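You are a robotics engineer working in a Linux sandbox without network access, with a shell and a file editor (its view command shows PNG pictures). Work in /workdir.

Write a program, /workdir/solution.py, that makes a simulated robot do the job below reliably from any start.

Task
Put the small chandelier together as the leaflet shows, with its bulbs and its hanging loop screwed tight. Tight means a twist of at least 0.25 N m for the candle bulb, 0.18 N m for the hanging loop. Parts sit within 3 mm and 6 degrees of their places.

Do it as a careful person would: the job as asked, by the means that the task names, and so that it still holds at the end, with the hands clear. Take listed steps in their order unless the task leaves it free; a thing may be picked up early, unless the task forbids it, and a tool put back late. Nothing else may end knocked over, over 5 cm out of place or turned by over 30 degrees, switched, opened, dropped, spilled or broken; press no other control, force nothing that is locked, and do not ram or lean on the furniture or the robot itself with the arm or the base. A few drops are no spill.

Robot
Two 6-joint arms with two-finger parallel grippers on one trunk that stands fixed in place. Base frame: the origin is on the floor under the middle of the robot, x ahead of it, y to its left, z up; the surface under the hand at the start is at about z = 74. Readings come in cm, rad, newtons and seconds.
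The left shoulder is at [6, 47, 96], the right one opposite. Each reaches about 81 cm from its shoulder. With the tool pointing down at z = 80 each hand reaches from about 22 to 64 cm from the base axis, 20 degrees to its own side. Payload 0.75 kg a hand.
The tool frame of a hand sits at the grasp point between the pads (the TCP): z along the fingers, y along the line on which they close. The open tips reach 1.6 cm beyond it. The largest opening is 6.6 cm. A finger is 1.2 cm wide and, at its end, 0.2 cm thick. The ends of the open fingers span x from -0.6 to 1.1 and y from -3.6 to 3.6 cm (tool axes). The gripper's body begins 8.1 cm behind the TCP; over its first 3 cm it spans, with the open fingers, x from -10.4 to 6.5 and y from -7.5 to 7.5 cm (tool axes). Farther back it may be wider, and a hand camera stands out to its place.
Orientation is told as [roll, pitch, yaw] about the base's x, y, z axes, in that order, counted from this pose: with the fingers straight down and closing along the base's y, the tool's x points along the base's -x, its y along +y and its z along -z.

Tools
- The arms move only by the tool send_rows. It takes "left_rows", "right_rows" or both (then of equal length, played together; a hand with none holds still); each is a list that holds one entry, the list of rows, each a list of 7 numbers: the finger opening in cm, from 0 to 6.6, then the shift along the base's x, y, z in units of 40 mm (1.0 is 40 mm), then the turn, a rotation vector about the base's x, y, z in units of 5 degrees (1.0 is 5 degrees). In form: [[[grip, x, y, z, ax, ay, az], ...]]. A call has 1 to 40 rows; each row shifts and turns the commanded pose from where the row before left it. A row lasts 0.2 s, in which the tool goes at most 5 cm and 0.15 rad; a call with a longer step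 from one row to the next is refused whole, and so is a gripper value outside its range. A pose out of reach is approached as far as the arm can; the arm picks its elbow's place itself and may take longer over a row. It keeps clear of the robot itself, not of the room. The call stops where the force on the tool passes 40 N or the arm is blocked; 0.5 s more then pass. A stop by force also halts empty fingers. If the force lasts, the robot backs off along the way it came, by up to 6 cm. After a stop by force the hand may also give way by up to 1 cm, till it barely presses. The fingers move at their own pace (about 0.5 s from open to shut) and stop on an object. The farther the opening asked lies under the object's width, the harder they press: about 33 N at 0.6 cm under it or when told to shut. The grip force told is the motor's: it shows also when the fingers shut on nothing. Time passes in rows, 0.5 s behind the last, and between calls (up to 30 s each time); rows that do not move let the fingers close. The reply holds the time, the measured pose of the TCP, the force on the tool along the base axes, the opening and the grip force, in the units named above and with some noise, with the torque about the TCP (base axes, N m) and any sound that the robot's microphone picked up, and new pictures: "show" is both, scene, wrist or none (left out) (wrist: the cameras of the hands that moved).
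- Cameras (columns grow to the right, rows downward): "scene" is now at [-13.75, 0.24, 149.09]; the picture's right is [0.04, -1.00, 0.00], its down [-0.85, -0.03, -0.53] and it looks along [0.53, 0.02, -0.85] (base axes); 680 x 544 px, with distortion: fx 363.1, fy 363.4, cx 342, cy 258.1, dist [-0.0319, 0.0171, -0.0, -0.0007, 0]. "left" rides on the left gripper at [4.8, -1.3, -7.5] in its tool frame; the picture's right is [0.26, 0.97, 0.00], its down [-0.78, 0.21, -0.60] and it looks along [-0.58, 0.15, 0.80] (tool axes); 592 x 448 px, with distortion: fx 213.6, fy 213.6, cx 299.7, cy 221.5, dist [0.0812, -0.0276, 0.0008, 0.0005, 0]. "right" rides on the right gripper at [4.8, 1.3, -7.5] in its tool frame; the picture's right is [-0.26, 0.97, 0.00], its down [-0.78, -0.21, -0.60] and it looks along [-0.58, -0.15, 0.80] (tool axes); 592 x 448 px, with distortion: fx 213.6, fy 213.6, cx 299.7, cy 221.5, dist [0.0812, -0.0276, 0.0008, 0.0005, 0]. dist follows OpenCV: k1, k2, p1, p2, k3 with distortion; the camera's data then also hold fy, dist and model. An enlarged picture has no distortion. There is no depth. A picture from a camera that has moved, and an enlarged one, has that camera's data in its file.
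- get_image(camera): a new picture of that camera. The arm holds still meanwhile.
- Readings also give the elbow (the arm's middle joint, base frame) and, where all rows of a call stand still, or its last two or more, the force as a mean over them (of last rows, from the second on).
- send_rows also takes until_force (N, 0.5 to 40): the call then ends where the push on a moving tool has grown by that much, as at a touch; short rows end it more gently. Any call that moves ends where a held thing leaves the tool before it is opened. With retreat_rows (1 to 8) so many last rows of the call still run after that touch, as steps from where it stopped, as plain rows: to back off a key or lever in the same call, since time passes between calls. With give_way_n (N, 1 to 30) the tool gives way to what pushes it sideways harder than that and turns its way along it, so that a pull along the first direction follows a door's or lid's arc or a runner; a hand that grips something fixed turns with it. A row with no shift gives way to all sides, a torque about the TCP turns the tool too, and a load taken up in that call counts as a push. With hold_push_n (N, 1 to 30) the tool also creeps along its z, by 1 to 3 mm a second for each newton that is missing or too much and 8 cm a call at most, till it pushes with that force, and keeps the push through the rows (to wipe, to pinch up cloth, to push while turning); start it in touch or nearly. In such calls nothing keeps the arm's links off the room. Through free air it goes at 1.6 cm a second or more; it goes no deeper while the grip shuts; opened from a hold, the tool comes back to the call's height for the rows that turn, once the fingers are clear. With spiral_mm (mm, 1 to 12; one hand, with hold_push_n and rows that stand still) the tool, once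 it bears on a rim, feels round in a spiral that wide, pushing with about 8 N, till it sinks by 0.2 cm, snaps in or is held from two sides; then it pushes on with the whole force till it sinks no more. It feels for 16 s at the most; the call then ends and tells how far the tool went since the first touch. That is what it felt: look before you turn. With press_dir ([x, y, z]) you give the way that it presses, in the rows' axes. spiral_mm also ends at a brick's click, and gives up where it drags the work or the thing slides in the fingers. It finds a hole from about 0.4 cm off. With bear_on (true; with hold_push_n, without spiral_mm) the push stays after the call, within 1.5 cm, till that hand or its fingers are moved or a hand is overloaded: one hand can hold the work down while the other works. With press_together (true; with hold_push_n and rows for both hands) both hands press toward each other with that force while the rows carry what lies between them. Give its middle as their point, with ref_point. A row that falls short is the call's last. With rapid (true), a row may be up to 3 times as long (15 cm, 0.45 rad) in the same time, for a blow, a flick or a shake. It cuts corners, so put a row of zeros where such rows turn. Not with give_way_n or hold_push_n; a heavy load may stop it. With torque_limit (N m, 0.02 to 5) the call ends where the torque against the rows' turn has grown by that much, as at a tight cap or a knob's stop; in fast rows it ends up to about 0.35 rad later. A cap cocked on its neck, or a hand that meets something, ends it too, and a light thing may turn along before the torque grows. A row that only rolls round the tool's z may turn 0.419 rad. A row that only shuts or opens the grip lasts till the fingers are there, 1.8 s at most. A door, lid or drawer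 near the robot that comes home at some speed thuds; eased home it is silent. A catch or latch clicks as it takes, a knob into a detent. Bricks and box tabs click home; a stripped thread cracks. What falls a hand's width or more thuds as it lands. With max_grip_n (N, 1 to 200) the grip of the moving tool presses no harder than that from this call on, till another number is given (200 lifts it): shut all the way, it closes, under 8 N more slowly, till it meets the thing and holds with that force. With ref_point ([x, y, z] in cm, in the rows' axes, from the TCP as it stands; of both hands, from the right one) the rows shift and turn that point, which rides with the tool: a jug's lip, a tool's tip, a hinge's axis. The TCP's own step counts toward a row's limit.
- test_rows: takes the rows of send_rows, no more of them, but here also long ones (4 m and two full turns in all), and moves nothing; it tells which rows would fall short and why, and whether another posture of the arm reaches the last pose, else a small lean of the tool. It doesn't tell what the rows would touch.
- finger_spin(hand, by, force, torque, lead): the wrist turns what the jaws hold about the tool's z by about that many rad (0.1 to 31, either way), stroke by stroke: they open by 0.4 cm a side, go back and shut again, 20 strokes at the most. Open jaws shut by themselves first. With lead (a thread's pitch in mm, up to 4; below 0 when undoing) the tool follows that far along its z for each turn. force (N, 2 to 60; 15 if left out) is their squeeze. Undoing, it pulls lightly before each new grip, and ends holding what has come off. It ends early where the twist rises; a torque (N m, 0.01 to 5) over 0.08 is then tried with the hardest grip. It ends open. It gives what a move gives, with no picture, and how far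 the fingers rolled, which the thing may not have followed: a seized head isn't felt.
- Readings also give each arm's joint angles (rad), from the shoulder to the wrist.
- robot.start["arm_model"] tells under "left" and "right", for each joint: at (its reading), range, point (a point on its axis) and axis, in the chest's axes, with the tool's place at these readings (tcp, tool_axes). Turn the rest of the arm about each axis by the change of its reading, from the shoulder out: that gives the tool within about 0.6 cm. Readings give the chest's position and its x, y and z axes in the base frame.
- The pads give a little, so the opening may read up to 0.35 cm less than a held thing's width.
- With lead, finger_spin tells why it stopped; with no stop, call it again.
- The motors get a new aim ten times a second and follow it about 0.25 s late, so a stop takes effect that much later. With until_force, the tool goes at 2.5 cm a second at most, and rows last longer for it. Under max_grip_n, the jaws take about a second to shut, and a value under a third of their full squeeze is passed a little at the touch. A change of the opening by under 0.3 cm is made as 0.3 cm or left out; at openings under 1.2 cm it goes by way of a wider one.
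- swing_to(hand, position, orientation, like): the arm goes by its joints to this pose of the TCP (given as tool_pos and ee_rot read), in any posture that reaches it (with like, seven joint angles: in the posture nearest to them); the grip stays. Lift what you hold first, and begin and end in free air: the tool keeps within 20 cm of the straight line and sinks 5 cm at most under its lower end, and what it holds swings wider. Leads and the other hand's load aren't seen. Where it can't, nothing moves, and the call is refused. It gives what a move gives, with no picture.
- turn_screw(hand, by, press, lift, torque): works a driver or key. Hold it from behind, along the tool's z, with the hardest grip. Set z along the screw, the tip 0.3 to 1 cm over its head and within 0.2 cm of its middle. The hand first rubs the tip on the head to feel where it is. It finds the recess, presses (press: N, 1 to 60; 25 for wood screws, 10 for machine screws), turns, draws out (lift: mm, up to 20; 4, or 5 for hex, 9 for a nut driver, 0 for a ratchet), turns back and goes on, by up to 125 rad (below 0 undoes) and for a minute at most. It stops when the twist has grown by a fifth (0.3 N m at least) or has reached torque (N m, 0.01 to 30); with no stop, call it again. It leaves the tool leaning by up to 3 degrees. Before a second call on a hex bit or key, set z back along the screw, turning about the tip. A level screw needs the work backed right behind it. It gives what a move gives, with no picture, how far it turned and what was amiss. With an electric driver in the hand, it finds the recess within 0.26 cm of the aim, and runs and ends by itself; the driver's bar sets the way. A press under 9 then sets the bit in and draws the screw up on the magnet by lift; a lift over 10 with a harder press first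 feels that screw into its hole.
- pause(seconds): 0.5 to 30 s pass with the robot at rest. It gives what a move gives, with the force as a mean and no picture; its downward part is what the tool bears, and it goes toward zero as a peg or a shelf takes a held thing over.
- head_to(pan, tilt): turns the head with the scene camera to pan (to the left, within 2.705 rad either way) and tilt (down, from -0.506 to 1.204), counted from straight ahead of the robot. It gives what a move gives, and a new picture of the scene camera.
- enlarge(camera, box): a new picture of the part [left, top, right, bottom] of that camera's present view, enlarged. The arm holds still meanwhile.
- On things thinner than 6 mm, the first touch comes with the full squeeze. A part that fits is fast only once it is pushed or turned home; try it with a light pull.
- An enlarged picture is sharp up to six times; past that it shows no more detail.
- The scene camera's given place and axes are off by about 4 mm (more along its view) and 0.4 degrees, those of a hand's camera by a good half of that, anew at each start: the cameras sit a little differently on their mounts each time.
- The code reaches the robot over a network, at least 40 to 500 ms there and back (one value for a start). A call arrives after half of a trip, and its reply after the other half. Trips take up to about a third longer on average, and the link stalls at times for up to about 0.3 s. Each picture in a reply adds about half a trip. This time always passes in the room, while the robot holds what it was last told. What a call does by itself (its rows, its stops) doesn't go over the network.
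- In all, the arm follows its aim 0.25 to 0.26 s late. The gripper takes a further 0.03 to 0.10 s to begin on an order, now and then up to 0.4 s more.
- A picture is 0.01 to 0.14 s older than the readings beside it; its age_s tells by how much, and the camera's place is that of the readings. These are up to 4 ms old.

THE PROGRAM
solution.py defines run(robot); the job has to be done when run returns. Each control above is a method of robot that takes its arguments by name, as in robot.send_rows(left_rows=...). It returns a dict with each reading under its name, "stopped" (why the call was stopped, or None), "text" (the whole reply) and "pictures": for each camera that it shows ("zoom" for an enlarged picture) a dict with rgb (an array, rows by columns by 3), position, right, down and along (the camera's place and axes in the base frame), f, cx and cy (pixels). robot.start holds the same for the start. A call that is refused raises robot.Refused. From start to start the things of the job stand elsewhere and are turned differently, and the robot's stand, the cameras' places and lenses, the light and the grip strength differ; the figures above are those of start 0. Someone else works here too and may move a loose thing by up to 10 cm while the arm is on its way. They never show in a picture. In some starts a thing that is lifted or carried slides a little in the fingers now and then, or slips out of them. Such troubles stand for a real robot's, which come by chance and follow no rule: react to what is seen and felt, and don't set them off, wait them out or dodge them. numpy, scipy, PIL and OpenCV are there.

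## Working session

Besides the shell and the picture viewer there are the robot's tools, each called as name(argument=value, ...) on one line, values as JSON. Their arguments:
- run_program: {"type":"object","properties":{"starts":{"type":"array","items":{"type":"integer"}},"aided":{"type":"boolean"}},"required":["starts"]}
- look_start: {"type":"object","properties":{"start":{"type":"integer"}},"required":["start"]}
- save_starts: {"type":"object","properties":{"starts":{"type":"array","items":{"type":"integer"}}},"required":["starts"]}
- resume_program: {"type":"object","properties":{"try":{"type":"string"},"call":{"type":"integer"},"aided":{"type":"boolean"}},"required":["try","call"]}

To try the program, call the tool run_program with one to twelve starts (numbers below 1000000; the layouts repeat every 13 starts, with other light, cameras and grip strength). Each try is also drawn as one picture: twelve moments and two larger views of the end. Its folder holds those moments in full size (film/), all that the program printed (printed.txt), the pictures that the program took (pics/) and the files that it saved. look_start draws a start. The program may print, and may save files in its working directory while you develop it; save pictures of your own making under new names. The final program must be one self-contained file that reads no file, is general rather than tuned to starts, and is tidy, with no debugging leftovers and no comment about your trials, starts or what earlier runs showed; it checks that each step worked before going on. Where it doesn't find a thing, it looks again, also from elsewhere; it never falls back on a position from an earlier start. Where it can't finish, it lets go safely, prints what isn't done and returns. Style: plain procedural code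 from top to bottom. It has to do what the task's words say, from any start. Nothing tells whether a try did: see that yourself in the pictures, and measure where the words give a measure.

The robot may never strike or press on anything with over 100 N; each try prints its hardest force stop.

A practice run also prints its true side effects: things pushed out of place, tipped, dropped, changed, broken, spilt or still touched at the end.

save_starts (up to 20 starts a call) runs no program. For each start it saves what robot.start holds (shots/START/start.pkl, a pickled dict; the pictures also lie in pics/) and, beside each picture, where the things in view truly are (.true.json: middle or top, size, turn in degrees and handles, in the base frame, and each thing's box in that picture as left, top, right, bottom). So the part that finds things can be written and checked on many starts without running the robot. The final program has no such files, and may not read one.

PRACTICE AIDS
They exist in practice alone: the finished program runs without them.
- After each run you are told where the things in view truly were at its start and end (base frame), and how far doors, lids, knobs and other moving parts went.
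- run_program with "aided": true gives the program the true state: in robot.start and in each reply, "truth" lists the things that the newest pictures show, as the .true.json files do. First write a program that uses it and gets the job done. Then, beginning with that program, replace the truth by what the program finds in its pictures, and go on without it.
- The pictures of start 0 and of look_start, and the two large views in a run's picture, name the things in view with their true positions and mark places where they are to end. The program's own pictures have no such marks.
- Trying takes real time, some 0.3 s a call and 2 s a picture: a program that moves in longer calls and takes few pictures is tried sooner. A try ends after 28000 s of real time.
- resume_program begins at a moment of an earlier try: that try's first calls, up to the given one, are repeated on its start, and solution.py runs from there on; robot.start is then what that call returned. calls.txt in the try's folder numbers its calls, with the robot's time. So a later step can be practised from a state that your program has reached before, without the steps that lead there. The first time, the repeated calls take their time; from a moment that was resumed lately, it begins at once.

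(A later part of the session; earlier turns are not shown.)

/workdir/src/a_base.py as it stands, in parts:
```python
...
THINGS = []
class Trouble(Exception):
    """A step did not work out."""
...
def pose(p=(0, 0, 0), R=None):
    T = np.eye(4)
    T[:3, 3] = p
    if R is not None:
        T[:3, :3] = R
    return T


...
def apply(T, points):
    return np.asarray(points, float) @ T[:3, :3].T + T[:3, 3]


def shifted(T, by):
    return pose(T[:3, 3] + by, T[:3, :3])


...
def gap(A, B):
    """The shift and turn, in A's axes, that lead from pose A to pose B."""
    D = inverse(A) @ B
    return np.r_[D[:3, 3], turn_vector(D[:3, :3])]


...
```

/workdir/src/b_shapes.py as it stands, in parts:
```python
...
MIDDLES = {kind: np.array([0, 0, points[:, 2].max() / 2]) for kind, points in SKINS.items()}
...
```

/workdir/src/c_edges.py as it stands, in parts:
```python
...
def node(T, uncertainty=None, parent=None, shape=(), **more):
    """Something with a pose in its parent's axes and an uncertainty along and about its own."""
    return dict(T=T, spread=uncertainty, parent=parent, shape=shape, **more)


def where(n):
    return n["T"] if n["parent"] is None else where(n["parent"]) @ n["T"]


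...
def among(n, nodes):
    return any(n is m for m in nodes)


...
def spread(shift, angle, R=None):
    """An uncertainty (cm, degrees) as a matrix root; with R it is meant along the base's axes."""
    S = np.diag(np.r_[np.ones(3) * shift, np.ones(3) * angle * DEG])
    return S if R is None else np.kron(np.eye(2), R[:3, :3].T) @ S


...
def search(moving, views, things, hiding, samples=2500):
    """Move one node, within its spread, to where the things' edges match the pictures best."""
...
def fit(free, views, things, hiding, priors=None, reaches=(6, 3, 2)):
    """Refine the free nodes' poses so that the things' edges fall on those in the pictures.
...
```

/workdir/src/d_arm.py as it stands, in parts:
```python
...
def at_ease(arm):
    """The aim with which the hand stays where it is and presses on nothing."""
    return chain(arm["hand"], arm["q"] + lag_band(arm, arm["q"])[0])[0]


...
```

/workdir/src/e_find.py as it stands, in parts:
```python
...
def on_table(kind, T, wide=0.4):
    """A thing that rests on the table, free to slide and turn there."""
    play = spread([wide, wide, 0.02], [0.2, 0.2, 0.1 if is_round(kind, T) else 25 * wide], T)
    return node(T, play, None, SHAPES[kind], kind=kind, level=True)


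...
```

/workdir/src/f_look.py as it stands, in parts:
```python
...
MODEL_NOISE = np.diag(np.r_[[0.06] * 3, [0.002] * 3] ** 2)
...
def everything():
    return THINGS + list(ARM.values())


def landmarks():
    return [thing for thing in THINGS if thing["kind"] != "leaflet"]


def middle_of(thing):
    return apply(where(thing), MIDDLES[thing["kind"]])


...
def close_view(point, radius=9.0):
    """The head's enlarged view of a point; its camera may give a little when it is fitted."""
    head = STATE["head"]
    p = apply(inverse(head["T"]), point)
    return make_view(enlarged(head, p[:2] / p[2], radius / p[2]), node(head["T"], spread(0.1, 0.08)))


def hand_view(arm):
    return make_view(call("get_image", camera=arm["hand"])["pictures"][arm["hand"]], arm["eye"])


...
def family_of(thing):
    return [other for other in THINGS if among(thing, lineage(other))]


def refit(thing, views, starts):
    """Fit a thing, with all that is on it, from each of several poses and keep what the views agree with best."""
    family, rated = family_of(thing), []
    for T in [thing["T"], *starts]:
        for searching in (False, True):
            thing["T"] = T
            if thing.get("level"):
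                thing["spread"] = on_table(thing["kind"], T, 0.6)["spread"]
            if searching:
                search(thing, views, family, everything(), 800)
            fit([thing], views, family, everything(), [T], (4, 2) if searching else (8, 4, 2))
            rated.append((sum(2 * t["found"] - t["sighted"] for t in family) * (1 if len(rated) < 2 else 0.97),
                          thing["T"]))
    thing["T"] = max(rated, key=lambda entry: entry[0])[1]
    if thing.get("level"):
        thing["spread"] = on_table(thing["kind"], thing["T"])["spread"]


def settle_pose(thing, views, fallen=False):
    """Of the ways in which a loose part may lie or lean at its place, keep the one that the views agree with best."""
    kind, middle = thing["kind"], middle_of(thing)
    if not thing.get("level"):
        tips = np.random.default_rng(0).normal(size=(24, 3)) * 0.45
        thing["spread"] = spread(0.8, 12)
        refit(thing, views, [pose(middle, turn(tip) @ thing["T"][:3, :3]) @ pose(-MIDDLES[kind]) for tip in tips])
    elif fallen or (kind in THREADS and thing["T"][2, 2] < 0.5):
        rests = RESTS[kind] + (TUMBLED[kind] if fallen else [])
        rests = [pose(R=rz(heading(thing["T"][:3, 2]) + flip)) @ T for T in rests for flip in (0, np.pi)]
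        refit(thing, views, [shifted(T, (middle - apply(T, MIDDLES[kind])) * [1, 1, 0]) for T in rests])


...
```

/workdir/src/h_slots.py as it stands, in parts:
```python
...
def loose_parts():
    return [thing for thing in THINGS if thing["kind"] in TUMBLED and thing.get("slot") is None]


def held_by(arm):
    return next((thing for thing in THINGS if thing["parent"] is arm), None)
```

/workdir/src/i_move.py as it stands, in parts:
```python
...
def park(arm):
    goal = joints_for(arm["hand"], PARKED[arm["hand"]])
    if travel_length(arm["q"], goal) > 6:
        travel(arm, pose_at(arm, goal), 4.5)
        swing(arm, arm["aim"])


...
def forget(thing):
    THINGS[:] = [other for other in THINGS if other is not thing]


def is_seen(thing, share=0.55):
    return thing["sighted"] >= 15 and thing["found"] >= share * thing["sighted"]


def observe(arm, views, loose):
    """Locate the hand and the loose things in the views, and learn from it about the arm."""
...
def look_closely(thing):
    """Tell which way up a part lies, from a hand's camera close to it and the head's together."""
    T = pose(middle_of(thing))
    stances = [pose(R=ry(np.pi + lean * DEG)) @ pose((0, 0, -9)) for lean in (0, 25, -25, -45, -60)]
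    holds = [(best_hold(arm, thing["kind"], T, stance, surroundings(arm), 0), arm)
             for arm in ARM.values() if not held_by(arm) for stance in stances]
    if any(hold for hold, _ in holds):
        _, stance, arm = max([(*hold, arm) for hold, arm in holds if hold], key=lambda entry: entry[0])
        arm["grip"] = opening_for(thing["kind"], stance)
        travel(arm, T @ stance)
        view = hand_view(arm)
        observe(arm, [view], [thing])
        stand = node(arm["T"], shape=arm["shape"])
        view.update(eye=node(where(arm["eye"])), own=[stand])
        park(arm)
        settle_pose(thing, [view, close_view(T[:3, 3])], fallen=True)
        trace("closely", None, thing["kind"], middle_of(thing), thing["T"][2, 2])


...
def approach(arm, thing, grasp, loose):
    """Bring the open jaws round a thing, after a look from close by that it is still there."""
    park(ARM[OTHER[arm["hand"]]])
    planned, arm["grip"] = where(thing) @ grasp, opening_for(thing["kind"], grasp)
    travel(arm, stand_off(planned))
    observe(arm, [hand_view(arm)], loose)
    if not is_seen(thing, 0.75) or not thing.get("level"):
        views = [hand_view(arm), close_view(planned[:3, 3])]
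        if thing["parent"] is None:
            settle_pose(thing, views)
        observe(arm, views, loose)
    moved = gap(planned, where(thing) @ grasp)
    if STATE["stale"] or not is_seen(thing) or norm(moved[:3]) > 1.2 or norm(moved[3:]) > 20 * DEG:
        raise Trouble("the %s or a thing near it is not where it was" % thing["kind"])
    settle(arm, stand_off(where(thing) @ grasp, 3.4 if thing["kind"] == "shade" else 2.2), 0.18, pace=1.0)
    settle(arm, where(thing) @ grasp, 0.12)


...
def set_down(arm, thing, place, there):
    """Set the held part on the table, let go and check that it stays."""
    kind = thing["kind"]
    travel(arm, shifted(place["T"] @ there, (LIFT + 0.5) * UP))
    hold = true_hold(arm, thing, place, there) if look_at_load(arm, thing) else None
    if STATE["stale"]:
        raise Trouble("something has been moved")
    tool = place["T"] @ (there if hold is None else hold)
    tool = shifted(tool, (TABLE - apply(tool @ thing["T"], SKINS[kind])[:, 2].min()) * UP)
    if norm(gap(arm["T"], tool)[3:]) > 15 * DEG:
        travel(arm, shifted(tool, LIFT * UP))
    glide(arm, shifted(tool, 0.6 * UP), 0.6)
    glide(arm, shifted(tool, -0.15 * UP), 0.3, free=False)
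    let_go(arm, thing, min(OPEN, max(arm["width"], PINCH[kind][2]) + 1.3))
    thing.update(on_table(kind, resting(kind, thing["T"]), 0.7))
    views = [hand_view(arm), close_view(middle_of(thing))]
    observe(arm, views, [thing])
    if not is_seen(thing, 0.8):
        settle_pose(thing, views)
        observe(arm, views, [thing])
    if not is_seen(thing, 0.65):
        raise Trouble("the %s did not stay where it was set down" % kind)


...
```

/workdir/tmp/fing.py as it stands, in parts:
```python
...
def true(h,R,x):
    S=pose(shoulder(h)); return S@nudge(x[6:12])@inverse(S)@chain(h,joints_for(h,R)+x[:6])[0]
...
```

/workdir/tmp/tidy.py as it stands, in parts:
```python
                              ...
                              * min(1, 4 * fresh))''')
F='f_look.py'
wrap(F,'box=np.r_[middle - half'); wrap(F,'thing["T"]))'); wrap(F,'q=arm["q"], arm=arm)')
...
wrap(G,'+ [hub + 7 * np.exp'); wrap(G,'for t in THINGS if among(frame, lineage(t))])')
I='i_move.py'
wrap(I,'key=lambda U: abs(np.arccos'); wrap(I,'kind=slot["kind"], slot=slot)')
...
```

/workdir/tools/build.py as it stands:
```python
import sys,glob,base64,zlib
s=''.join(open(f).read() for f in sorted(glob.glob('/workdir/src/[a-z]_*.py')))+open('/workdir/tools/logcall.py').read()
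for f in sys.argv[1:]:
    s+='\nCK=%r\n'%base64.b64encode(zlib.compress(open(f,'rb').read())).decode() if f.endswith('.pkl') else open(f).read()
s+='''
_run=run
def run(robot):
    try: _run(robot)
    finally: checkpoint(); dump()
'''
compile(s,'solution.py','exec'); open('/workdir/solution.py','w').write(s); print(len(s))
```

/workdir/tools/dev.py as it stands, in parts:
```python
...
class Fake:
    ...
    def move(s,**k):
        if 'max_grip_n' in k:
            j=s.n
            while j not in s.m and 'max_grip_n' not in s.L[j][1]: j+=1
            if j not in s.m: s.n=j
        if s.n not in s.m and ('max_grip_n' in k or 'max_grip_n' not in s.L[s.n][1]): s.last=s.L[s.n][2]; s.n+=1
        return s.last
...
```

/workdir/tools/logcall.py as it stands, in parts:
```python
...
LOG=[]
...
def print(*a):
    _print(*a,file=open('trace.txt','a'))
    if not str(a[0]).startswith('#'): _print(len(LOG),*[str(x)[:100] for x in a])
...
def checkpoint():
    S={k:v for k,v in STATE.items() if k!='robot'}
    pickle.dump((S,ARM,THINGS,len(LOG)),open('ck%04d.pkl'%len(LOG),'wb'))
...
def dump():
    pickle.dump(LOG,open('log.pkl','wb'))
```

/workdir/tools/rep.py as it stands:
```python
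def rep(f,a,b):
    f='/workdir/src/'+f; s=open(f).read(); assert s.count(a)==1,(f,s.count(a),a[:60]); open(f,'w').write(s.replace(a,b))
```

```bash
cd /workdir && cat tools/logcall.py tools/env.py tools/rep.py; cat runs/033_start*/printed.txt | grep -c LOOK; cat runs/033_start0/printed.txt; cat src/g_plan.py | sed -n 1,140p
```

```text
import pickle,time
from PIL import Image
np.set_printoptions(precision=2,suppress=True,linewidth=200)
LOG=[]
_print=print
def print(*a):
    _print(*a,file=open('trace.txt','a'))
    if not str(a[0]).startswith('#'): _print(len(LOG),*[str(x)[:100] for x in a])
_call=call
def call(control,**k):
    t0=time.time(); r=_call(control,**k)
    LOG.append((control,k,dict({a:b for a,b in r.items() if a!='pictures'},t0=t0,t1=time.time(),cpu=time.process_time())))
    extra=[l for l in r.get('text','').split('\n') if l and not l.startswith(('time_s','left_','right_','chest','head pan','left joints allow','right joints allow','truth','stops so far'))] if control not in('enlarge','get_image','head_to') else []
    if r.get('stopped') or extra: print('#%d'%len(LOG),control,'STOPPED' if r.get('stopped') else '',' | '.join(extra).replace('; the commanded pose is now the measured one','')[:400])
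    return r
def fmt(x):
    if isinstance(x,np.ndarray) and x.shape==(6,): return '[%.2f %.2f %.2f|%.1f %.1f %.1f]'%(*x[:3],*(x[3:]/DEG))
    if isinstance(x,(float,np.floating)): return '%.2f'%x
    return str(x)
def trace(text,views,*values):
    name=''
    if views:
        ims=[]; sol=solids_of(everything())
        for v in views:
            im=v['rgb'].copy()
            for t in THINGS:
                for u in project(v,apply(where(t),expected_edges(v,t,sol,7)[0])): cv2.circle(im,(int(u[0]*16),int(u[1]*16)),10,(255,0,0),-1,cv2.LINE_AA,4)
            ims.append(im)
        h=max(i.shape[0] for i in ims); name='v%04d.jpg'%len(LOG)
        Image.fromarray(np.hstack([np.pad(i,((0,h-i.shape[0]),(0,0),(0,0))) for i in ims])).save(name,quality=90)
    print('#%d'%len(LOG),text,*map(fmt,values))
def checkpoint():
    S={k:v for k,v in STATE.items() if k!='robot'}
    pickle.dump((S,ARM,THINGS,len(LOG)),open('ck%04d.pkl'%len(LOG),'wb'))
def restore(robot,data):
    import base64,zlib
    S,A,T,n=pickle.loads(zlib.decompress(base64.b64decode(data)))
    STATE.update(S,robot=robot); ARM.update(A); THINGS[:]=T; LOG[:]=[None]*n
def dump():
    pickle.dump(LOG,open('log.pkl','wb'))
import glob as _g
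for _f in sorted(_g.glob('/workdir/src/[a-z]_*.py'))+['/workdir/tools/dev.py']: exec(compile(open(_f).read(),_f,'exec'))
NAMES={'chandelier frame':'frame','hanging loop':'loop','opal shade':'shade','leaflet':'leaflet','candle bulb':'bulb','shade cup':'cup','stem collar':'collar','bulb block':'block','stem sleeve':'sleeve'}
def rep(f,a,b):
    f='/workdir/src/'+f; s=open(f).read(); assert s.count(a)==1,(f,s.count(a),a[:60]); open(f,'w').write(s.replace(a,b))
61
34 LOOK shade [53.9 44.5 78.9] 1.0 -> [53.8 44.4 78.9] 1.0
39 LOOK collar [ 36.  -32.7  75. ] 1.0 -> [ 36.  -32.7  75. ] 1.0
44 LOOK cup [34.9  8.1 74.8] 1.0 -> [34.9  8.1 74.8] 1.0
44 flipping
98 flip trouble the cup did not stay where it was set down
108 LOOK cup [ 35.9 -18.   74.8] 1.0 -> [ 36.  -18.1  74.8] 1.0
142 flipped collar [ 48.4 -42.1  75. ] -1.0
142 flipped cup [ 37.9 -51.9  74.8] -1.0
152 LOOK collar [ 48.3 -42.   75. ] -1.0 -> [ 48.4 -42.1  75. ] -1.0
157 LOOK cup [ 37.9 -51.9  74.8] -1.0 -> [ 37.9 -52.   74.8] -1.0
269 Trouble: the cup did not stay where it was set down
278 Trouble: the cup or a thing near it is not where it was
287 Trouble: the cup or a thing near it is not where it was
296 Trouble: the cup or a thing near it is not where it was
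306 LOOK cup [ 42.9 -49.7  74.8] 1.0 -> [ 42.9 -49.7  74.8] 1.0
349 undone []


# ---------------------------------------------------------------- clear ways and grasps

# Points on the robot's own stand and on the wall beside the table.
ROOM = np.array([(x, y, z) for x, z in ((17.5, 83), (17.5, 80), (17.5, 77), (15, 83), (12, 83), (9, 83))
                 for y in np.arange(-60, 61, 1.5)]
                + [(x, 67, z) for x in range(10, 95, 3) for z in range(76, 125, 3)], float)
ARM_MARGINS = np.array([0, 0.1, 0, 0.1, 0.7, 0.7, 0.7, 0.4, 1.5])
# Where each kind is held: the height on it, how far past the tool's point that lies, and its width there.
PINCH = {"frame": (6.7, 0.7, 1.91), "sleeve": (6.3, 0.4, 2.78), "collar": (0.85, 1.0, 4.77), "loop": (1.0, 0.95, 2.37),
         "cup": (1.1, 0.9, 5.56), "bulb": (4.33, 0.5, 3.29), "shade": (8.2, 0.4, 5.95), "ring": (4.71, 0.05, 0.64)}
LEANS = (0, 20, -20, 32, -32, 41, -41, -48, 55, -55, 64, -64, 75, -75,
         90, -90, 106, -106, 120, -120, 133, -133, 140, -140)
UPTURNED_LEANS = (150, -150, 165, -165, 180)
STAND_OFF, LIFT = 5.5, 2.5


def surroundings(arm, skip=()):
    """Points on all that an arm must keep clear of."""
    points = [apply(where(t), SKINS[t["kind"]]) for t in THINGS if not any(among(n, [arm, *skip]) for n in lineage(t))]
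    return cKDTree(np.vstack(points + [ROOM]))


def load_of(arm):
    """Points, in the tool's axes, on what the hand holds."""
    held = [apply(inverse(arm["T"]) @ where(t), SKINS[t["kind"]]) for t in THINGS if among(arm, lineage(t))]
    return np.vstack(held + [np.zeros((0, 3))])


def distances(shape, points):
    """How far each convex solid of a shape is from the nearest point, up to a few cm."""
    found = []
    for s in shape:
        near = points[norm(points - apply(s["T"], s["middle"])) < s["radius"] + 3.5]
        found.append((apply(inverse(s["T"]), near) @ s["planes"][:, :3].T + s["planes"][:, 3]).max(1).min(initial=9.0))
    return np.array(found)


def clearance(arm, q, width, world, load=()):
    """The room to spare round the hand, the forearm and the load at joint angles q."""
    T, shape = pose_at(arm, q), arm_shape(arm["hand"], q, width)
    points = apply(inverse(T), world.data)
    points = points[(points[:, 2] < 5) & ((points[:, 2] < -12) | (points[:, 0] ** 2 + points[:, 1] ** 2 < 220))]
    above = np.array([apply(T @ s["T"], s["corners"])[:, 2].min() - TABLE for s in shape])
    spare = (np.minimum(distances(shape, points), np.where(ARM_MARGINS, above, 0.2 + 5 * above)) - ARM_MARGINS).min()
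    if len(load):
        load = apply(T, load[::1 + len(load) // 400])
        spare = min(spare, world.query(load, distance_upper_bound=3)[0].min() - 0.3, load[:, 2].min() - TABLE + 0.5)
    return spare


def travel_length(a, b):
    return np.sqrt((((a - b) * LEVERS) ** 2).sum(-1))


def raised(arm, q, height, back=0.0):
    """Joint angles for the tool so much higher, drawn toward the shoulder as far as its reach demands."""
    T, inward = pose_at(arm, q), -rz(q[0])[:, 0]
    tries = (joints_to(arm, shifted(T, height * UP + more * inward)) for more in back + np.arange(0, 16, 1.0))
    return next((q for q in tries if within_range(q)), None)


def route(arm, start, goal, width, world, load, wanted=1.6):
    """The shortest clear way between two sets of joint angles, by raised stops; None where there is none."""
    stops = [raised(arm, q, height, back) for q in (start, goal, (start + goal) / 2)
             for height in (0.5, 3, 7, 12, 17, 23) for back in (0, 7, 16)]
    stops = np.array([start, goal] + [q for q in stops if q is not None])
    ends = np.array([clearance(arm, q, width, world, load) for q in (start, goal)])

    def is_clear(a, b):
        steps = np.linspace(a, b, int(travel_length(a, b) / 1.8) + 2)
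        return all(clearance(arm, q, width, world, load)
                   >= min(wanted, *(ends - 0.3 + 0.12 * travel_length(stops[:2], q)))
                   for q in steps[np.argsort(np.arange(len(steps)) % 5, kind="stable")])

    costs, cleared = travel_length(stops[:, None], stops[None]) + 6, set()
    for _ in range(400):
        before, way = dijkstra(costs, indices=0, return_predecessors=True)[1], [1]
        if before[1] < 0:
            break
        while way[0]:
            way.insert(0, before[way[0]])
        for i, j in zip(way, way[1:]):
            if (i, j) not in cleared and not is_clear(stops[i], stops[j]):
                costs[i, j] = 0
                if j != 1 and not is_clear(stops[j], stops[j]):
                    costs[:, j] = 0
                break
            cleared.add((i, j))
        else:
            return stops[way[1:]]
    return route(arm, start, goal, width, world, load, wanted - 0.8) if wanted > 0.5 else None


def grasp_pose(kind, lean, skew=0, higher=0.0, shallower=0.0):
    """The tool's pose in a part's axes: the jaws across its axis, the fingers leaning away from it."""
    height, depth, _ = PINCH[kind]
    if kind in ("cup", "collar") and abs(lean) > 125:
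        height = 0.55
    return (pose((0, 0, height + higher), rx(skew * DEG) @ ry(np.pi + lean * DEG))
            @ pose((-0.15 * abs(np.sign(lean)), 0, shallower - depth)))


def grasps_for(thing):
    leans = LEANS + (UPTURNED_LEANS if where(thing)[2, 2] < -0.6 else ())
    return [grasp_pose(thing["kind"], lean) for lean in leans]


def opening_for(kind, grasp):
    taper = 0.7 * max(0, apply(grasp, (0, 0, 1.2))[2] - 5.2) if kind == "bulb" else 0
    return min(OPEN, PINCH[kind][2] + 1.3 + 3.5 * abs(grasp[2, 1]) - taper)


def stand_off(tool, height=STAND_OFF):
    """The pose from which the open jaws come down round a part."""
    return shifted(tool, height * unit(UP - tool[:3, 1] * tool[2, 1]))


def comfort(q):
    """A penalty for a nearly straight elbow or wrist and for joints near their ends."""
    return (-np.maximum(0, 1 - np.minimum(q - JOINT_LOW, JOINT_HIGH - q) / [0.2, 0.2, 0.45, 0.8, 0.45, 0.4]) ** 2
            @ [0.5, 0.5, 0.5, 0.5, 0.8, 0.5])


def best_hold(arm, kind, T, grasp, world, rise=LIFT, spins=None):
    """The best spin of a grasp for a part at T, with room to lift it by rise and to raise the open hand.

    Gives a rating of up to 1 and the spun grasp, or None.
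    """
    options, opening = [], opening_for(kind, grasp)
    level = heading(T[2, :2]) if abs(T[2, 2]) < 0.99 else -heading(T[:3, 0])
    for spin in level / DEG + np.arange(0, 360, 12) if spins is None else spins:
        spun = pose(R=rz(spin * DEG)) @ grasp
        tool, joints = T @ spun, []
        for U in (tool, shifted(tool, rise * UP), stand_off(tool)):
            joints.append(joints_to(arm, U) if tool[2, 2] < -0.1 and abs(tool[2, 1]) < 0.57 else JOINT_LOW)
            if not within_range(joints[-1], 0.03):
                break
        else:
```

```bash
cd /workdir && sed -n 140,371p src/g_plan.py; ls shots | head; python - <<'E'
import json,glob
f=sorted(glob.glob('/workdir/shots/0/pics/*scene*.true.json'))
print(f)
if f: print(open(f[0]).read()[:1500])
E
```

```text
        else:
            ease = (1 + min(comfort(q) for q in joints)
                    - 0.5 * (1 + tool[2, 2]) - 1.5 * abs(tool[2, 1]) - abs(grasp[2, 1]))
            options.append((ease + 0.1 * min(0, tool[2, 0]), spun, joints))
    best = None
    for ease, spun, joints in sorted(options, key=lambda option: -option[0]):
        if best and ease <= best[0]:
            break
        spare = 1.2
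        for q in joints:
            spare = min(spare, clearance(arm, q, opening, world)) if spare > 0.1 else spare
        if spare > 0.1 and (not best or ease - (1.2 - spare) ** 2 > best[0]):
            best = (ease - (1.2 - spare) ** 2, spun)
    return best


def rise_for(thing):
    """How far a part must be lifted to come clear of the table and of any peg that it is on."""
    others = np.vstack([apply(where(t), SKINS[t["kind"]]) for t in THINGS if t is not thing] + [ROOM])
    top = others[norm((others - middle_of(thing))[:, :2]) < 1.1, 2].max(initial=TABLE)
    return max(LIFT, top + HOVER - apply(where(thing), SKINS[thing["kind"]])[:, 2].min())


def over_ring(kind, T, grasp):
    """Whether the jaws have to come down on either side of the loop's ring."""
    return kind == "loop" and T[2, 2] > 0.95 and grasp[2, 2] < -0.9


def best_pick(arm, thing, grasp, world):
    kind, T = thing["kind"], where(thing)
    return best_hold(arm, kind, T, grasp, world, rise_for(thing), (0, 180) if over_ring(kind, T, grasp) else None)


def best_repick(arm, kind, T, grasp, world):
    """As best_pick, for a part that is yet to be set down at T and may be spun anyhow there."""
    if not over_ring(kind, T, grasp):
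        return best_hold(arm, kind, T, grasp, world)
    holds = [best_hold(arm, kind, T, grasp, world, LIFT, (spin, spin + 180)) for spin in range(0, 180, 30)]
    return (np.mean([hold[0] if hold else -4 for hold in holds]), grasp) if any(holds) else None


def best_put(arm, kind, place, grasp, world):
    """As best_hold, for setting a part at a place. The loop goes on from above, and rights itself on the table."""
    if kind == "loop" and place["T"][2, 2] > 0.95:
        lean = np.arctan2(grasp[2, 0], -grasp[2, 2]) / DEG
        if abs(lean) > (1 if "slot" in place else 65):
            return None
        grasp = grasp_pose(kind, np.clip(np.round(lean), -46, 40))
    return best_hold(arm, kind, place["T"], grasp, world, place.get("rise", LIFT))


def free_places(thing, avoid=()):
    """Resting poses for a part at open spots: some for each arm and some between them."""
    kind = thing["kind"]
    spots = np.array([(x, y) for x in range(26, 69, 2) for y in range(-52, 53, 2)], float)
    taken = [apply(where(t), SKINS[t["kind"]])[:, :2] for t in THINGS if t is not thing]
    size = norm(SKINS[kind] - MIDDLES[kind]).max() if kind in ("bulb", "loop") else PINCH[kind][2] / 2
    room = cKDTree(np.vstack(taken + list(avoid))).query(spots)[0] - size
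    spots, room = spots[room > 2.5], np.minimum(room[room > 2.5], 9)
    reaches = np.array([norm(spots - shoulder(hand)[:2]) for hand in HANDS])
    whim = np.random.default_rng(len(STATE["tried"])).random(len(spots)) * 0.3 * len(STATE["tried"])
    detour, chosen = 0.03 * norm(spots - middle_of(thing)[:2]) + whim, []
    for own, other in (reaches, reaches[::-1]):
        for awkward in (0.3 * np.maximum(np.abs(own - 42) - 6, 0),
                        np.maximum(own - 53, 0) + 0.7 * np.maximum(other - 62, 0)):
            fresh = (spot for spot in spots[np.argsort(awkward + detour - room)]
                     if all(norm(spot - s) > 6 for s in chosen))
            for _, spot in zip(range(2), fresh):
                chosen.append(spot)
    rests = RESTS[kind][:1] + [T for T in TUMBLED[kind] if not 0.1 < abs(T[2, 2]) < 0.95
                               and T[2, 2] > where(thing)[2, 2] - 0.5]
    rests = [pose(R=rz(a)) @ T for T in rests for a in ([0] if abs(T[2, 2]) > 0.95 else np.arange(8) * np.pi / 4)]
    return [dict(T=shifted(T, np.r_[spot - apply(T, MIDDLES[kind])[:2], 0])) for spot in chosen for T in rests]


def manner(kind, hand, grasp):
    """What tells one way of holding a part from another, whatever its spin."""
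    return kind, hand, round(np.arctan2(grasp[2, 0], -grasp[2, 2]) / DEG)


def plan_carry(thing, goals, stops, skip, holds=None):
    """The first carry of the cheapest chain of carries that takes a part to one of the goals, by way of the stops.

    The things in skip are taken to be out of the way. Gives None where there is no such chain.
    """
    kind, places = thing["kind"], [dict(T=where(thing)), *goals, *stops]
    worlds = {hand: surroundings(ARM[hand], [thing, *skip]) for hand in HANDS}
    holds = holds or [(hand, grasp) for hand in HANDS for grasp in grasps_for(thing)]
    count, tilts = len(places), np.arccos([0.9999 * place["T"][2, 2] for place in places])[:, None] / DEG
    likely = (np.abs(tilts - np.arccos([-0.9999 * grasp[2, 2] for _, grasp in holds]) / DEG)
              < np.where(tilts < 20, 82, 54))
    likely &= np.array([[norm((place["T"][:3, 3] - shoulder(hand))[:2]) < 80 for hand, _ in holds] for place in places])
    costs, rated = np.zeros((count + len(holds),) * 2), {}
    costs[:count, count:], costs[count:, :count] = 1.2 * likely, 1.2 * likely.T
    while goals:
        total, before = dijkstra(costs, indices=0, return_predecessors=True)
        way = [1 + int(np.argmin(total[1:1 + len(goals)]))]
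        if total[way[0]] > 12:
            return None
        while way[0]:
            way.insert(0, int(before[way[0]]))
        fresh = [link for link in zip(way, way[1:]) if link not in rated]
        if not fresh:
            grasp, place, there = rated[0, way[1]][1], places[way[2]], rated[way[1], way[2]][1]
            return dict(thing=thing, arm=ARM[holds[way[1] - count][0]], cost=total[way[-1]], grasp=grasp, place=place,
                        there=there, tools=[where(thing) @ grasp, place["T"] @ there])
        i, j = fresh[0] if fresh[0][0] == 0 else fresh[-1]
        (hand, grasp), place = holds[max(i, j) - count], places[min(i, j)]
        if min(i, j) == 0:
            hold = best_pick(ARM[hand], thing, grasp, worlds[hand])
        elif i > j:
            hold = best_put(ARM[hand], kind, place, grasp, worlds[hand])
        else:
            hold = best_repick(ARM[hand], kind, place["T"], grasp, worlds[hand])
        repeats = STATE["tried"].count(manner(kind, hand, grasp))
        rated[i, j], costs[i, j] = hold, 2.2 - hold[0] + 0.05 * min(repeats, 6) ** 2 if hold else 0
    return None


def plan_rough(thing, goals, skip):
    """As plan_carry, for a part that can only be had askew or off its middle; riskier grasps come in after troubles."""
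    rng, rated, kind, T = np.random.default_rng(STATE["troubles"]), [], thing["kind"], where(thing)
    widest = ([150, 62, 3.0, 0.6] if kind == "bulb"
              else [150, 15 if abs(T[2, 2]) > 0.85 else 35, 0.2 * PINCH[kind][0], 0.6])
    worlds = {hand: surroundings(ARM[hand], [t for t in skip if t is not thing]) for hand in HANDS
              if norm(middle_of(thing) - shoulder(hand)) < 84}
    for lean, skew, higher, shallower in rng.uniform([-1, -1, -1, 0], 1, (6000, 4)) ** [1, 1, 3, 2] * widest:
        grasp = grasp_pose(kind, lean, skew, min(higher, 2.3), shallower)
        beyond = max(0, apply(inverse(grasp), PINCH[kind][0] * UP)[2] - PINCH[kind][1])
        risk = 0.5 * abs(higher) + beyond * (1 + 5 * abs(grasp[2, 1]))
        holds = [(best_hold(ARM[hand], kind, T, grasp, world, 0), hand) for hand, world in worlds.items()
                 if risk < 1.2 + 0.7 * STATE["troubles"]]
        rated += [(hold[0] - risk, hand, grasp) for hold, hand in holds if hold]
        if len(rated) > 60:
            break
    holds = [entry[1:] for entry in sorted(rated, key=lambda entry: -entry[0])[:4]]
    return plan_carry(thing, goals, (), skip, holds) if holds else None


# ---------------------------------------------------------------- where the frame has to stand

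TRAIL = 20.7
FOOTPRINT = np.unique(np.round(SKINS["frame"][:, :2] * 1.5) / 1.5 @ [1, 1j])


def flat(T):
    return T[0, 3] + 1j * T[1, 3], heading(T[:3, 0])


def trailed(hub, yaw, k, goal):
    """Where the frame stands (a complex number and an angle) after its socket k was drawn straight to a goal."""
    bearing = yaw + k * 120 * DEG
    move = goal - hub - ARM_LENGTH * np.exp(1j * bearing)
    bearing = np.angle(move) - 2 * np.arctan(np.tan(wrap(np.angle(move) - bearing) / 2) * np.exp(-np.abs(move) / TRAIL))
    return goal - ARM_LENGTH * np.exp(1j * bearing), bearing - k * 120 * DEG


def socket_at(hub, yaw, k):
    return hub + ARM_LENGTH * np.exp(1j * (yaw + k * 120 * DEG))


def reaches_to(spot):
    return np.abs([spot - shoulder(hand)[:2] @ [1, 1j] for hand in HANDS])


def out_of_reach(hub, yaw):
    """By how many cm a stand of the frame misses that one arm or the other gets at each screw from above."""
    screws = [hub] + [socket_at(hub, yaw, k) for k in range(3)]
    return np.max([np.maximum(np.abs(reaches_to(spot).min(0) - 42) - 12, 23 - spot.real) for spot in screws], 0)


def ways_to_stand(frame, free_sockets):
    """Ways to a stand within reach: their first drag (socket, goal), the ground they need and the parts on it."""
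    rng, count = np.random.default_rng(STATE["troubles"]), 300000
    stands, sockets, goals, costs = [flat(frame["T"])], rng.choice(free_sockets, (2, count)), [], 0
    for k, used in zip(sockets, (np.arange(count) % 3 > 0, True)):
        hub, yaw = stands[-1]
        move = used * (7 * rng.normal(size=(count, 2)) @ [1, 1j] + (34 - hub) * rng.random(count))
        goals.append(socket_at(hub, yaw, k) + move)
        reach = np.maximum(reaches_to(goals[-1]), reaches_to(goals[-1] - move)).min(0)
        pushed = -(move / np.exp(1j * (yaw + k * 120 * DEG))).real
        costs += used * (1 + 0.03 * np.abs(move) + 0.15 * np.maximum(pushed - 3, 0) + 0.06 * np.maximum(reach - 55, 0)
                         + 9 * ((reach > 73) | (goals[-1].real < 22.5)))
        stands.append(trailed(hub, yaw, k, goals[-1]))
    costs += (3 * np.maximum(out_of_reach(*stands[-1]), 0) + 0.15 * np.maximum(out_of_reach(*stands[-1]), -2)
              + 0.08 * np.abs(stands[-1][0].imag))
    others = [thing for thing in THINGS if not among(frame, lineage(thing))]
    grounds = [apply(where(thing), SKINS[thing["kind"]][::3])[:, :2] for thing in others]
    ways = {}
    for i in np.r_[np.argsort(costs)[:60], rng.permutation(np.flatnonzero(costs < costs.min() + 2.5))[:340]]:
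        passed, drags = stands[:1], [(k[i], goal[i]) for k, goal in zip(sockets, goals)][int(i % 3 == 0):]
        for k, goal in drags:
            passed += zip(*trailed(*passed[-1], k, np.linspace(socket_at(*passed[-1], k), goal, 16)[1:]))
        hub, yaw = passed[-1]
        swept = np.concatenate([h + FOOTPRINT[::2] * np.exp(1j * a) for h, a in passed[1:]]
                               + [hub + 7 * np.exp(1j * RING)])
        swept = np.c_[swept.real, swept.imag]
        tree = cKDTree(swept)
        in_way = [t for t, ground in zip(others, grounds) if tree.query(ground, distance_upper_bound=2)[0].min() < 1.6]
        way = (costs[i] + sum(1 if t["kind"] in PINCH else 20 for t in in_way), drags[0], swept, in_way)
        sort = (drags[0][0], np.round(drags[0][1] / 8))
        ways[sort] = min(way, ways.get(sort, way), key=lambda entry: entry[0])
    return [way[1:] for way in sorted(ways.values(), key=lambda entry: entry[0]) if way[0] < 20]


def plan_drag(frame, k, goal, skip):
    """The arm and the tool's poses for drawing a socket to a goal; None where no hand has room and reach for it."""
    start, rated = flat(frame["T"]), []
    spots = np.linspace(socket_at(*start, k), goal, 5)
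    along = unit(np.array([(goal - spots[0]).real, (goal - spots[0]).imag]))
    stands = [pose((hub.real, hub.imag, TABLE), rz(yaw)) for hub, yaw in zip(*trailed(*start, k, spots))]
    own = np.vstack([apply(inverse(frame["T"]) @ where(t), SKINS[t["kind"]])
                     for t in THINGS if among(frame, lineage(t))])
    own = own[(norm(own[:, :2] - SOCKETS[k][:2, 3]) > 1.2) | (own[:, 2] < SEAT)]
    for arm in ARM.values():
        still = surroundings(arm, [frame, *skip]).data
        worlds = [cKDTree(np.vstack([still, apply(T, own)])) for T in stands]
        for lean in (0, 30, -30, 45, -45, 58, -58):
            tools, ratings = [], []
            for T, world in zip(stands, worlds):
                T = pose((T @ SOCKETS[k])[:3, 3])
                spins = heading(tools[-1][:3, 1]) / DEG - 90 + np.array([0, -9, 9, -18, 18]) if tools else None
                hold = best_hold(arm, "frame", T, grasp_pose("frame", lean), world, 0, spins)
                if hold is None:
                    break
                tools.append(T @ hold[1])
                ratings.append(hold[0] + 0.3 * abs(tools[-1][:2, 1] @ along))
            else:
                grasp = inverse(frame["T"]) @ tools[0]
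                cost = 0.05 * STATE["tried"].count(manner("frame", arm["hand"], grasp)) ** 2 - min(ratings)
                rated.append(dict(thing=frame, arm=arm, cost=cost, grasp=grasp, tools=tools, place=dict(T=stands[-1])))
    return min(rated, key=lambda move: move["cost"], default=None)
0
1
10
11
12
2
3
4
5
6
['/workdir/shots/0/pics/000_scene.true.json']
{"time_s": 0.0, "things": [{"name": "chandelier frame", "centre": [52.9, 3.6, 81.9], "size": [23.8, 21.1, 15.8], "yaw": -94.0, "tilt": 0, "foot_top_z": [74.0, 89.8], "box": [286, 146, 381, 226]}, {"name": "shade cup", "centre": [29.4, 21.8, 74.8], "size": [5.6, 5.6, 1.7], "yaw": -3.0, "tilt": 0, "foot_top_z": [74.0, 75.7], "box": [244, 250, 269, 274]}, {"name": "opal shade", "centre": [70.7, 14.9, 78.9], "size": [6.0, 6.0, 9.8], "yaw": 119.0, "tilt": 0, "foot_top_z": [74.0, 83.8], "box": [289, 111, 311, 152]}, {"name": "shade cup", "centre": [34.1, 8.0, 74.8], "size": [5.6, 5.6, 1.7], "yaw": -136.0, "tilt": 0, "foot_top_z": [74.0, 75.7], "box": [304, 237, 327, 259]}, {"name": "opal shade", "centre": [48.4, 25.4, 78.9], "size": [6.0, 6.0, 9.8], "yaw": 138.0, "tilt": 0, "foot_top_z": [74.0, 83.8], "box": [235, 168, 264, 209]}, {"name": "shade cup", "centre": [66.7, 31.7, 74.8], "size": [5.6, 5.6, 1.7], "yaw": 109.0, "tilt": 0, "foot_top_z": [74.0, 75.7], "box": [233, 143, 254, 159]}, {"name": "opal shade", "centre": [52.7, 44.1, 78.9], "size": [6.0, 6.0, 9.8], "yaw": 80.0, "tilt": 0, "foot_top_z": [74.0, 83.8], "box": [165, 154, 199, 195]}, {"name": "stem sleeve", "centre": [23.9, -20.4, 78.0], "size": [2.8, 2.8, 8.0], "yaw": -145.0, "tilt": 0, "foot_top_z": [74.0, 82.0], "box": [430, 269, 451, 297]}, {"name": "stem collar", "centre": [35.5, -32.6, 75.0], "size": [4.8, 4.8, 2.0], "yaw": -40.0, "tilt": 0, "foot_top_z":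 [74.0, 76.0], "box": [471, 241, 492, 260]}, {"name": "candle
```

```bash
cd /workdir && cp -r src tmp/src_v3 && python - <<'E'
exec(open('tools/rep.py').read())
rep('f_look.py','''def refit(thing, views, starts):
    """Fit a thing, with all that is on it, from each of several poses and keep what the views agree with best."""
    family, rated = family_of(thing), []
    for T in [thing["T"], *starts]:
        for searching in (False, True):
            thing["T"] = T
            if thing.get("level"):
                thing["spread"] = on_table(thing["kind"], T, 0.6)["spread"]
            if searching:
                search(thing, views, family, everything(), 800)
            fit([thing], views, family, everything(), [T], (4, 2) if searching else (8, 4, 2))
            rated.append((sum(2 * t["found"] - t["sighted"] for t in family) * (1 if len(rated) < 2 else 0.97),
                          thing["T"]))
''','''def refit(thing, views, starts, cameras=()):
    """Fit a thing, with all that is on it, from each of several poses and keep what the views agree with best.

    The cameras' nodes may give within their spreads, anew for each pose.
    """
    family, given, rated = family_of(thing), [camera["T"] for camera in cameras], []
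    for T in [thing["T"], *starts]:
        for searching in (False, True):
            thing["T"] = T
            if thing.get("level"):
                thing["spread"] = on_table(thing["kind"], T, 0.6)["spread"]
            if searching:
                search(thing, views, family, everything(), 800)
            fit([thing, *cameras], views, family, everything(), [T, *given], (4, 2) if searching else (8, 4, 2))
            rated.append((sum(2 * t["found"] - t["sighted"] for t in family) * (1 if len(rated) < 2 else 0.97),
                          thing["T"]))
            for camera, U in zip(cameras, given):
                camera["T"] = U
''')
rep('f_look.py','''def settle_pose(thing, views, fallen=False):''','''def settle_pose(thing, views, fallen=False, cameras=()):''')
rep('f_look.py','''        refit(thing, views, [shifted(T, (middle - apply(T, MIDDLES[kind])) * [1, 1, 0]) for T in rests])''','''        refit(thing, views, [shifted(T, (middle - apply(T, MIDDLES[kind])) * [1, 1, 0]) for T in rests], cameras)''')
rep('i_move.py','''        view = hand_view(arm)
        observe(arm, [view], [thing])
        stand = node(arm["T"], shape=arm["shape"])
        view.update(eye=node(where(arm["eye"])), own=[stand])
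        park(arm)
        settle_pose(thing, [view, close_view(T[:3, 3])], fallen=True)
''','''        stand = node(arm["T"], spread(0.25, 0.6), None, arm["shape"])
        views = [dict(hand_view(arm), eye=node(arm["eye"]["T"], None, stand), own=[stand])]
        park(arm)
        views.append(close_view(T[:3, 3]))
        cameras, others = [stand, views[1]["eye"]], [other for other in landmarks() if other is not thing]
        for camera, view in zip(cameras, views):
            camera["spread"] = np.linalg.cholesky(fit([camera], [view], others, everything()) + MODEL_NOISE)
        settle_pose(thing, views, True, cameras)
''')
rep('i_move.py','''    moved = gap(planned, where(thing) @ grasp)
''','''    moved = gap(planned, where(thing) @ grasp)
    if among(thing, loose_parts()) and not is_seen(thing):
        forget(thing)
''')
rep('i_move.py','''    if not is_seen(thing, 0.65):
        raise Trouble("the %s did not stay''','''    if not is_seen(thing, 0.65):
        forget(thing)
        raise Trouble("the %s did not stay''')
E
grep -h -i "slip\|left the\|leaves\|fell\|Trouble" runs/032_start*/printed.txt runs/031_start*/printed.txt | sort | uniq -c; for r in 031_start175 031_start177 032_start194 032_start5008; do echo $r; grep -n -i "stop\|left" runs/$r/calls.txt | head -3; done; head -5 runs/032_start194/calls.txt
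```

```text
      9 Trouble: found no way to get a collar to its place
     10 Trouble: found no way to get a cup to its place
      1 Trouble: stopped in row 1 (left hand): the held thing left the tool; the commanded pose is now the measured one
      1 Trouble: stopped in row 1 (right hand): the held thing left the tool; the commanded pose is now the measured one
      1 Trouble: stopped in row 11 (left hand): the held thing left the tool; the commanded pose is now the measured one
      1 Trouble: stopped in row 2 (left hand): the held thing left the tool; the commanded pose is now the measured one
      3 Trouble: stopped in row 3 (left hand): the held thing left the tool; the commanded pose is now the measured one
      1 Trouble: stopped in row 4 (left hand): the held thing left the tool; the commanded pose is now the measured one
      1 Trouble: stopped in row 4 (right hand): the held thing left the tool; the commanded pose is now the measured one
      1 Trouble: stopped in row 5 (left hand): the held thing left the tool; the commanded pose is now the measured one
      1 Trouble: stopped in row 6 (left hand): the held thing left the tool; the commanded pose is now the measured one
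      1 Trouble: the collar or a thing near it is not where it was
      2 Trouble: the cup or a thing near it is not where it was
      2 Trouble: the jaws missed the cup
      1 Trouble: the shade cannot be lined up with its place
      2 Trouble: the shade or a thing near it is not where it was
      1 Trouble: the sleeve does not sit in its place
031_start175
031_start177
032_start194
032_start5008
1 1.9 s swing_to
2 4.5 s swing_to
3 6.0 s head_to
4 6.8 s enlarge
5 7.4 s enlarge
```

```bash
cd /workdir && cat > tmp/dropx.py <<'E'

KEEP=[False]; DROP=dict(left=5,due=False)
_call2=call
def call(control,**k):
    r=_call2(control,**k)
    if KEEP[0] and r.get('pictures'):
        pickle.dump({c:dict(p,rgb=cv2.imencode('.png',np.asarray(p['rgb'],np.uint8))[1]) for c,p in r['pictures'].items()},open('pic%04d.pkl'%len(LOG),'wb'))
    return r
_refresh=refresh
def refresh():
    checkpoint(); KEEP[0]=True; print('#%d REFRESH'%len(LOG))
    try: _refresh()
    finally: KEEP[0]=False
_lc=look_closely
def look_closely(thing):
    checkpoint(); n=len(LOG); a=(middle_of(thing),thing['T'][2,2]); _lc(thing)
    print('#LOOK',n,[t is thing for t in THINGS].index(True),thing['kind'],a[0].round(1),'%.1f'%a[1],'->',middle_of(thing).round(1),'%.1f'%thing['T'][2,2],thing.get('level'))
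_carry=carry
def carry(move):
    DROP['due']=DROP['left']>0 and RNG.random()<dict(cup=.35,collar=.5).get(move['thing']['kind'],.15)
    try: _carry(move)
    finally: DROP['due']=False
_play=play_rows
def play_rows(arm,rows,aim,**options):
    thing=held_by(arm)
    if DROP['due'] and thing and not options and len(rows)>5 and 'slot' not in thing:
        DROP.update(due=False,left=DROP['left']-1); k=int(RNG.integers(1,min(len(rows),36))); w=min(6.6,arm['width']+.7)
        _play(arm,rows[:k]+[[w,*r[1:]] for r in rows[k:k+2]],aim); _play(arm,[[0.]*7],aim)
        arm['aim'],arm['adrift']=at_ease(arm),True
        raise Trouble('TEST DROP %s from %s'%(thing['kind'],middle_of(thing).round(0)))
    return _play(arm,rows,aim,**options)
_run0=run
def run(robot):
    global RNG
    RNG=np.random.default_rng(int(np.asarray(robot.start['pictures']['scene']['rgb']).sum()))
    _run0(robot)
E
python tools/build.py tmp/dropx.py; cat tmp/full.py
```

```text
109462
MAX_TROUBLES=5
```

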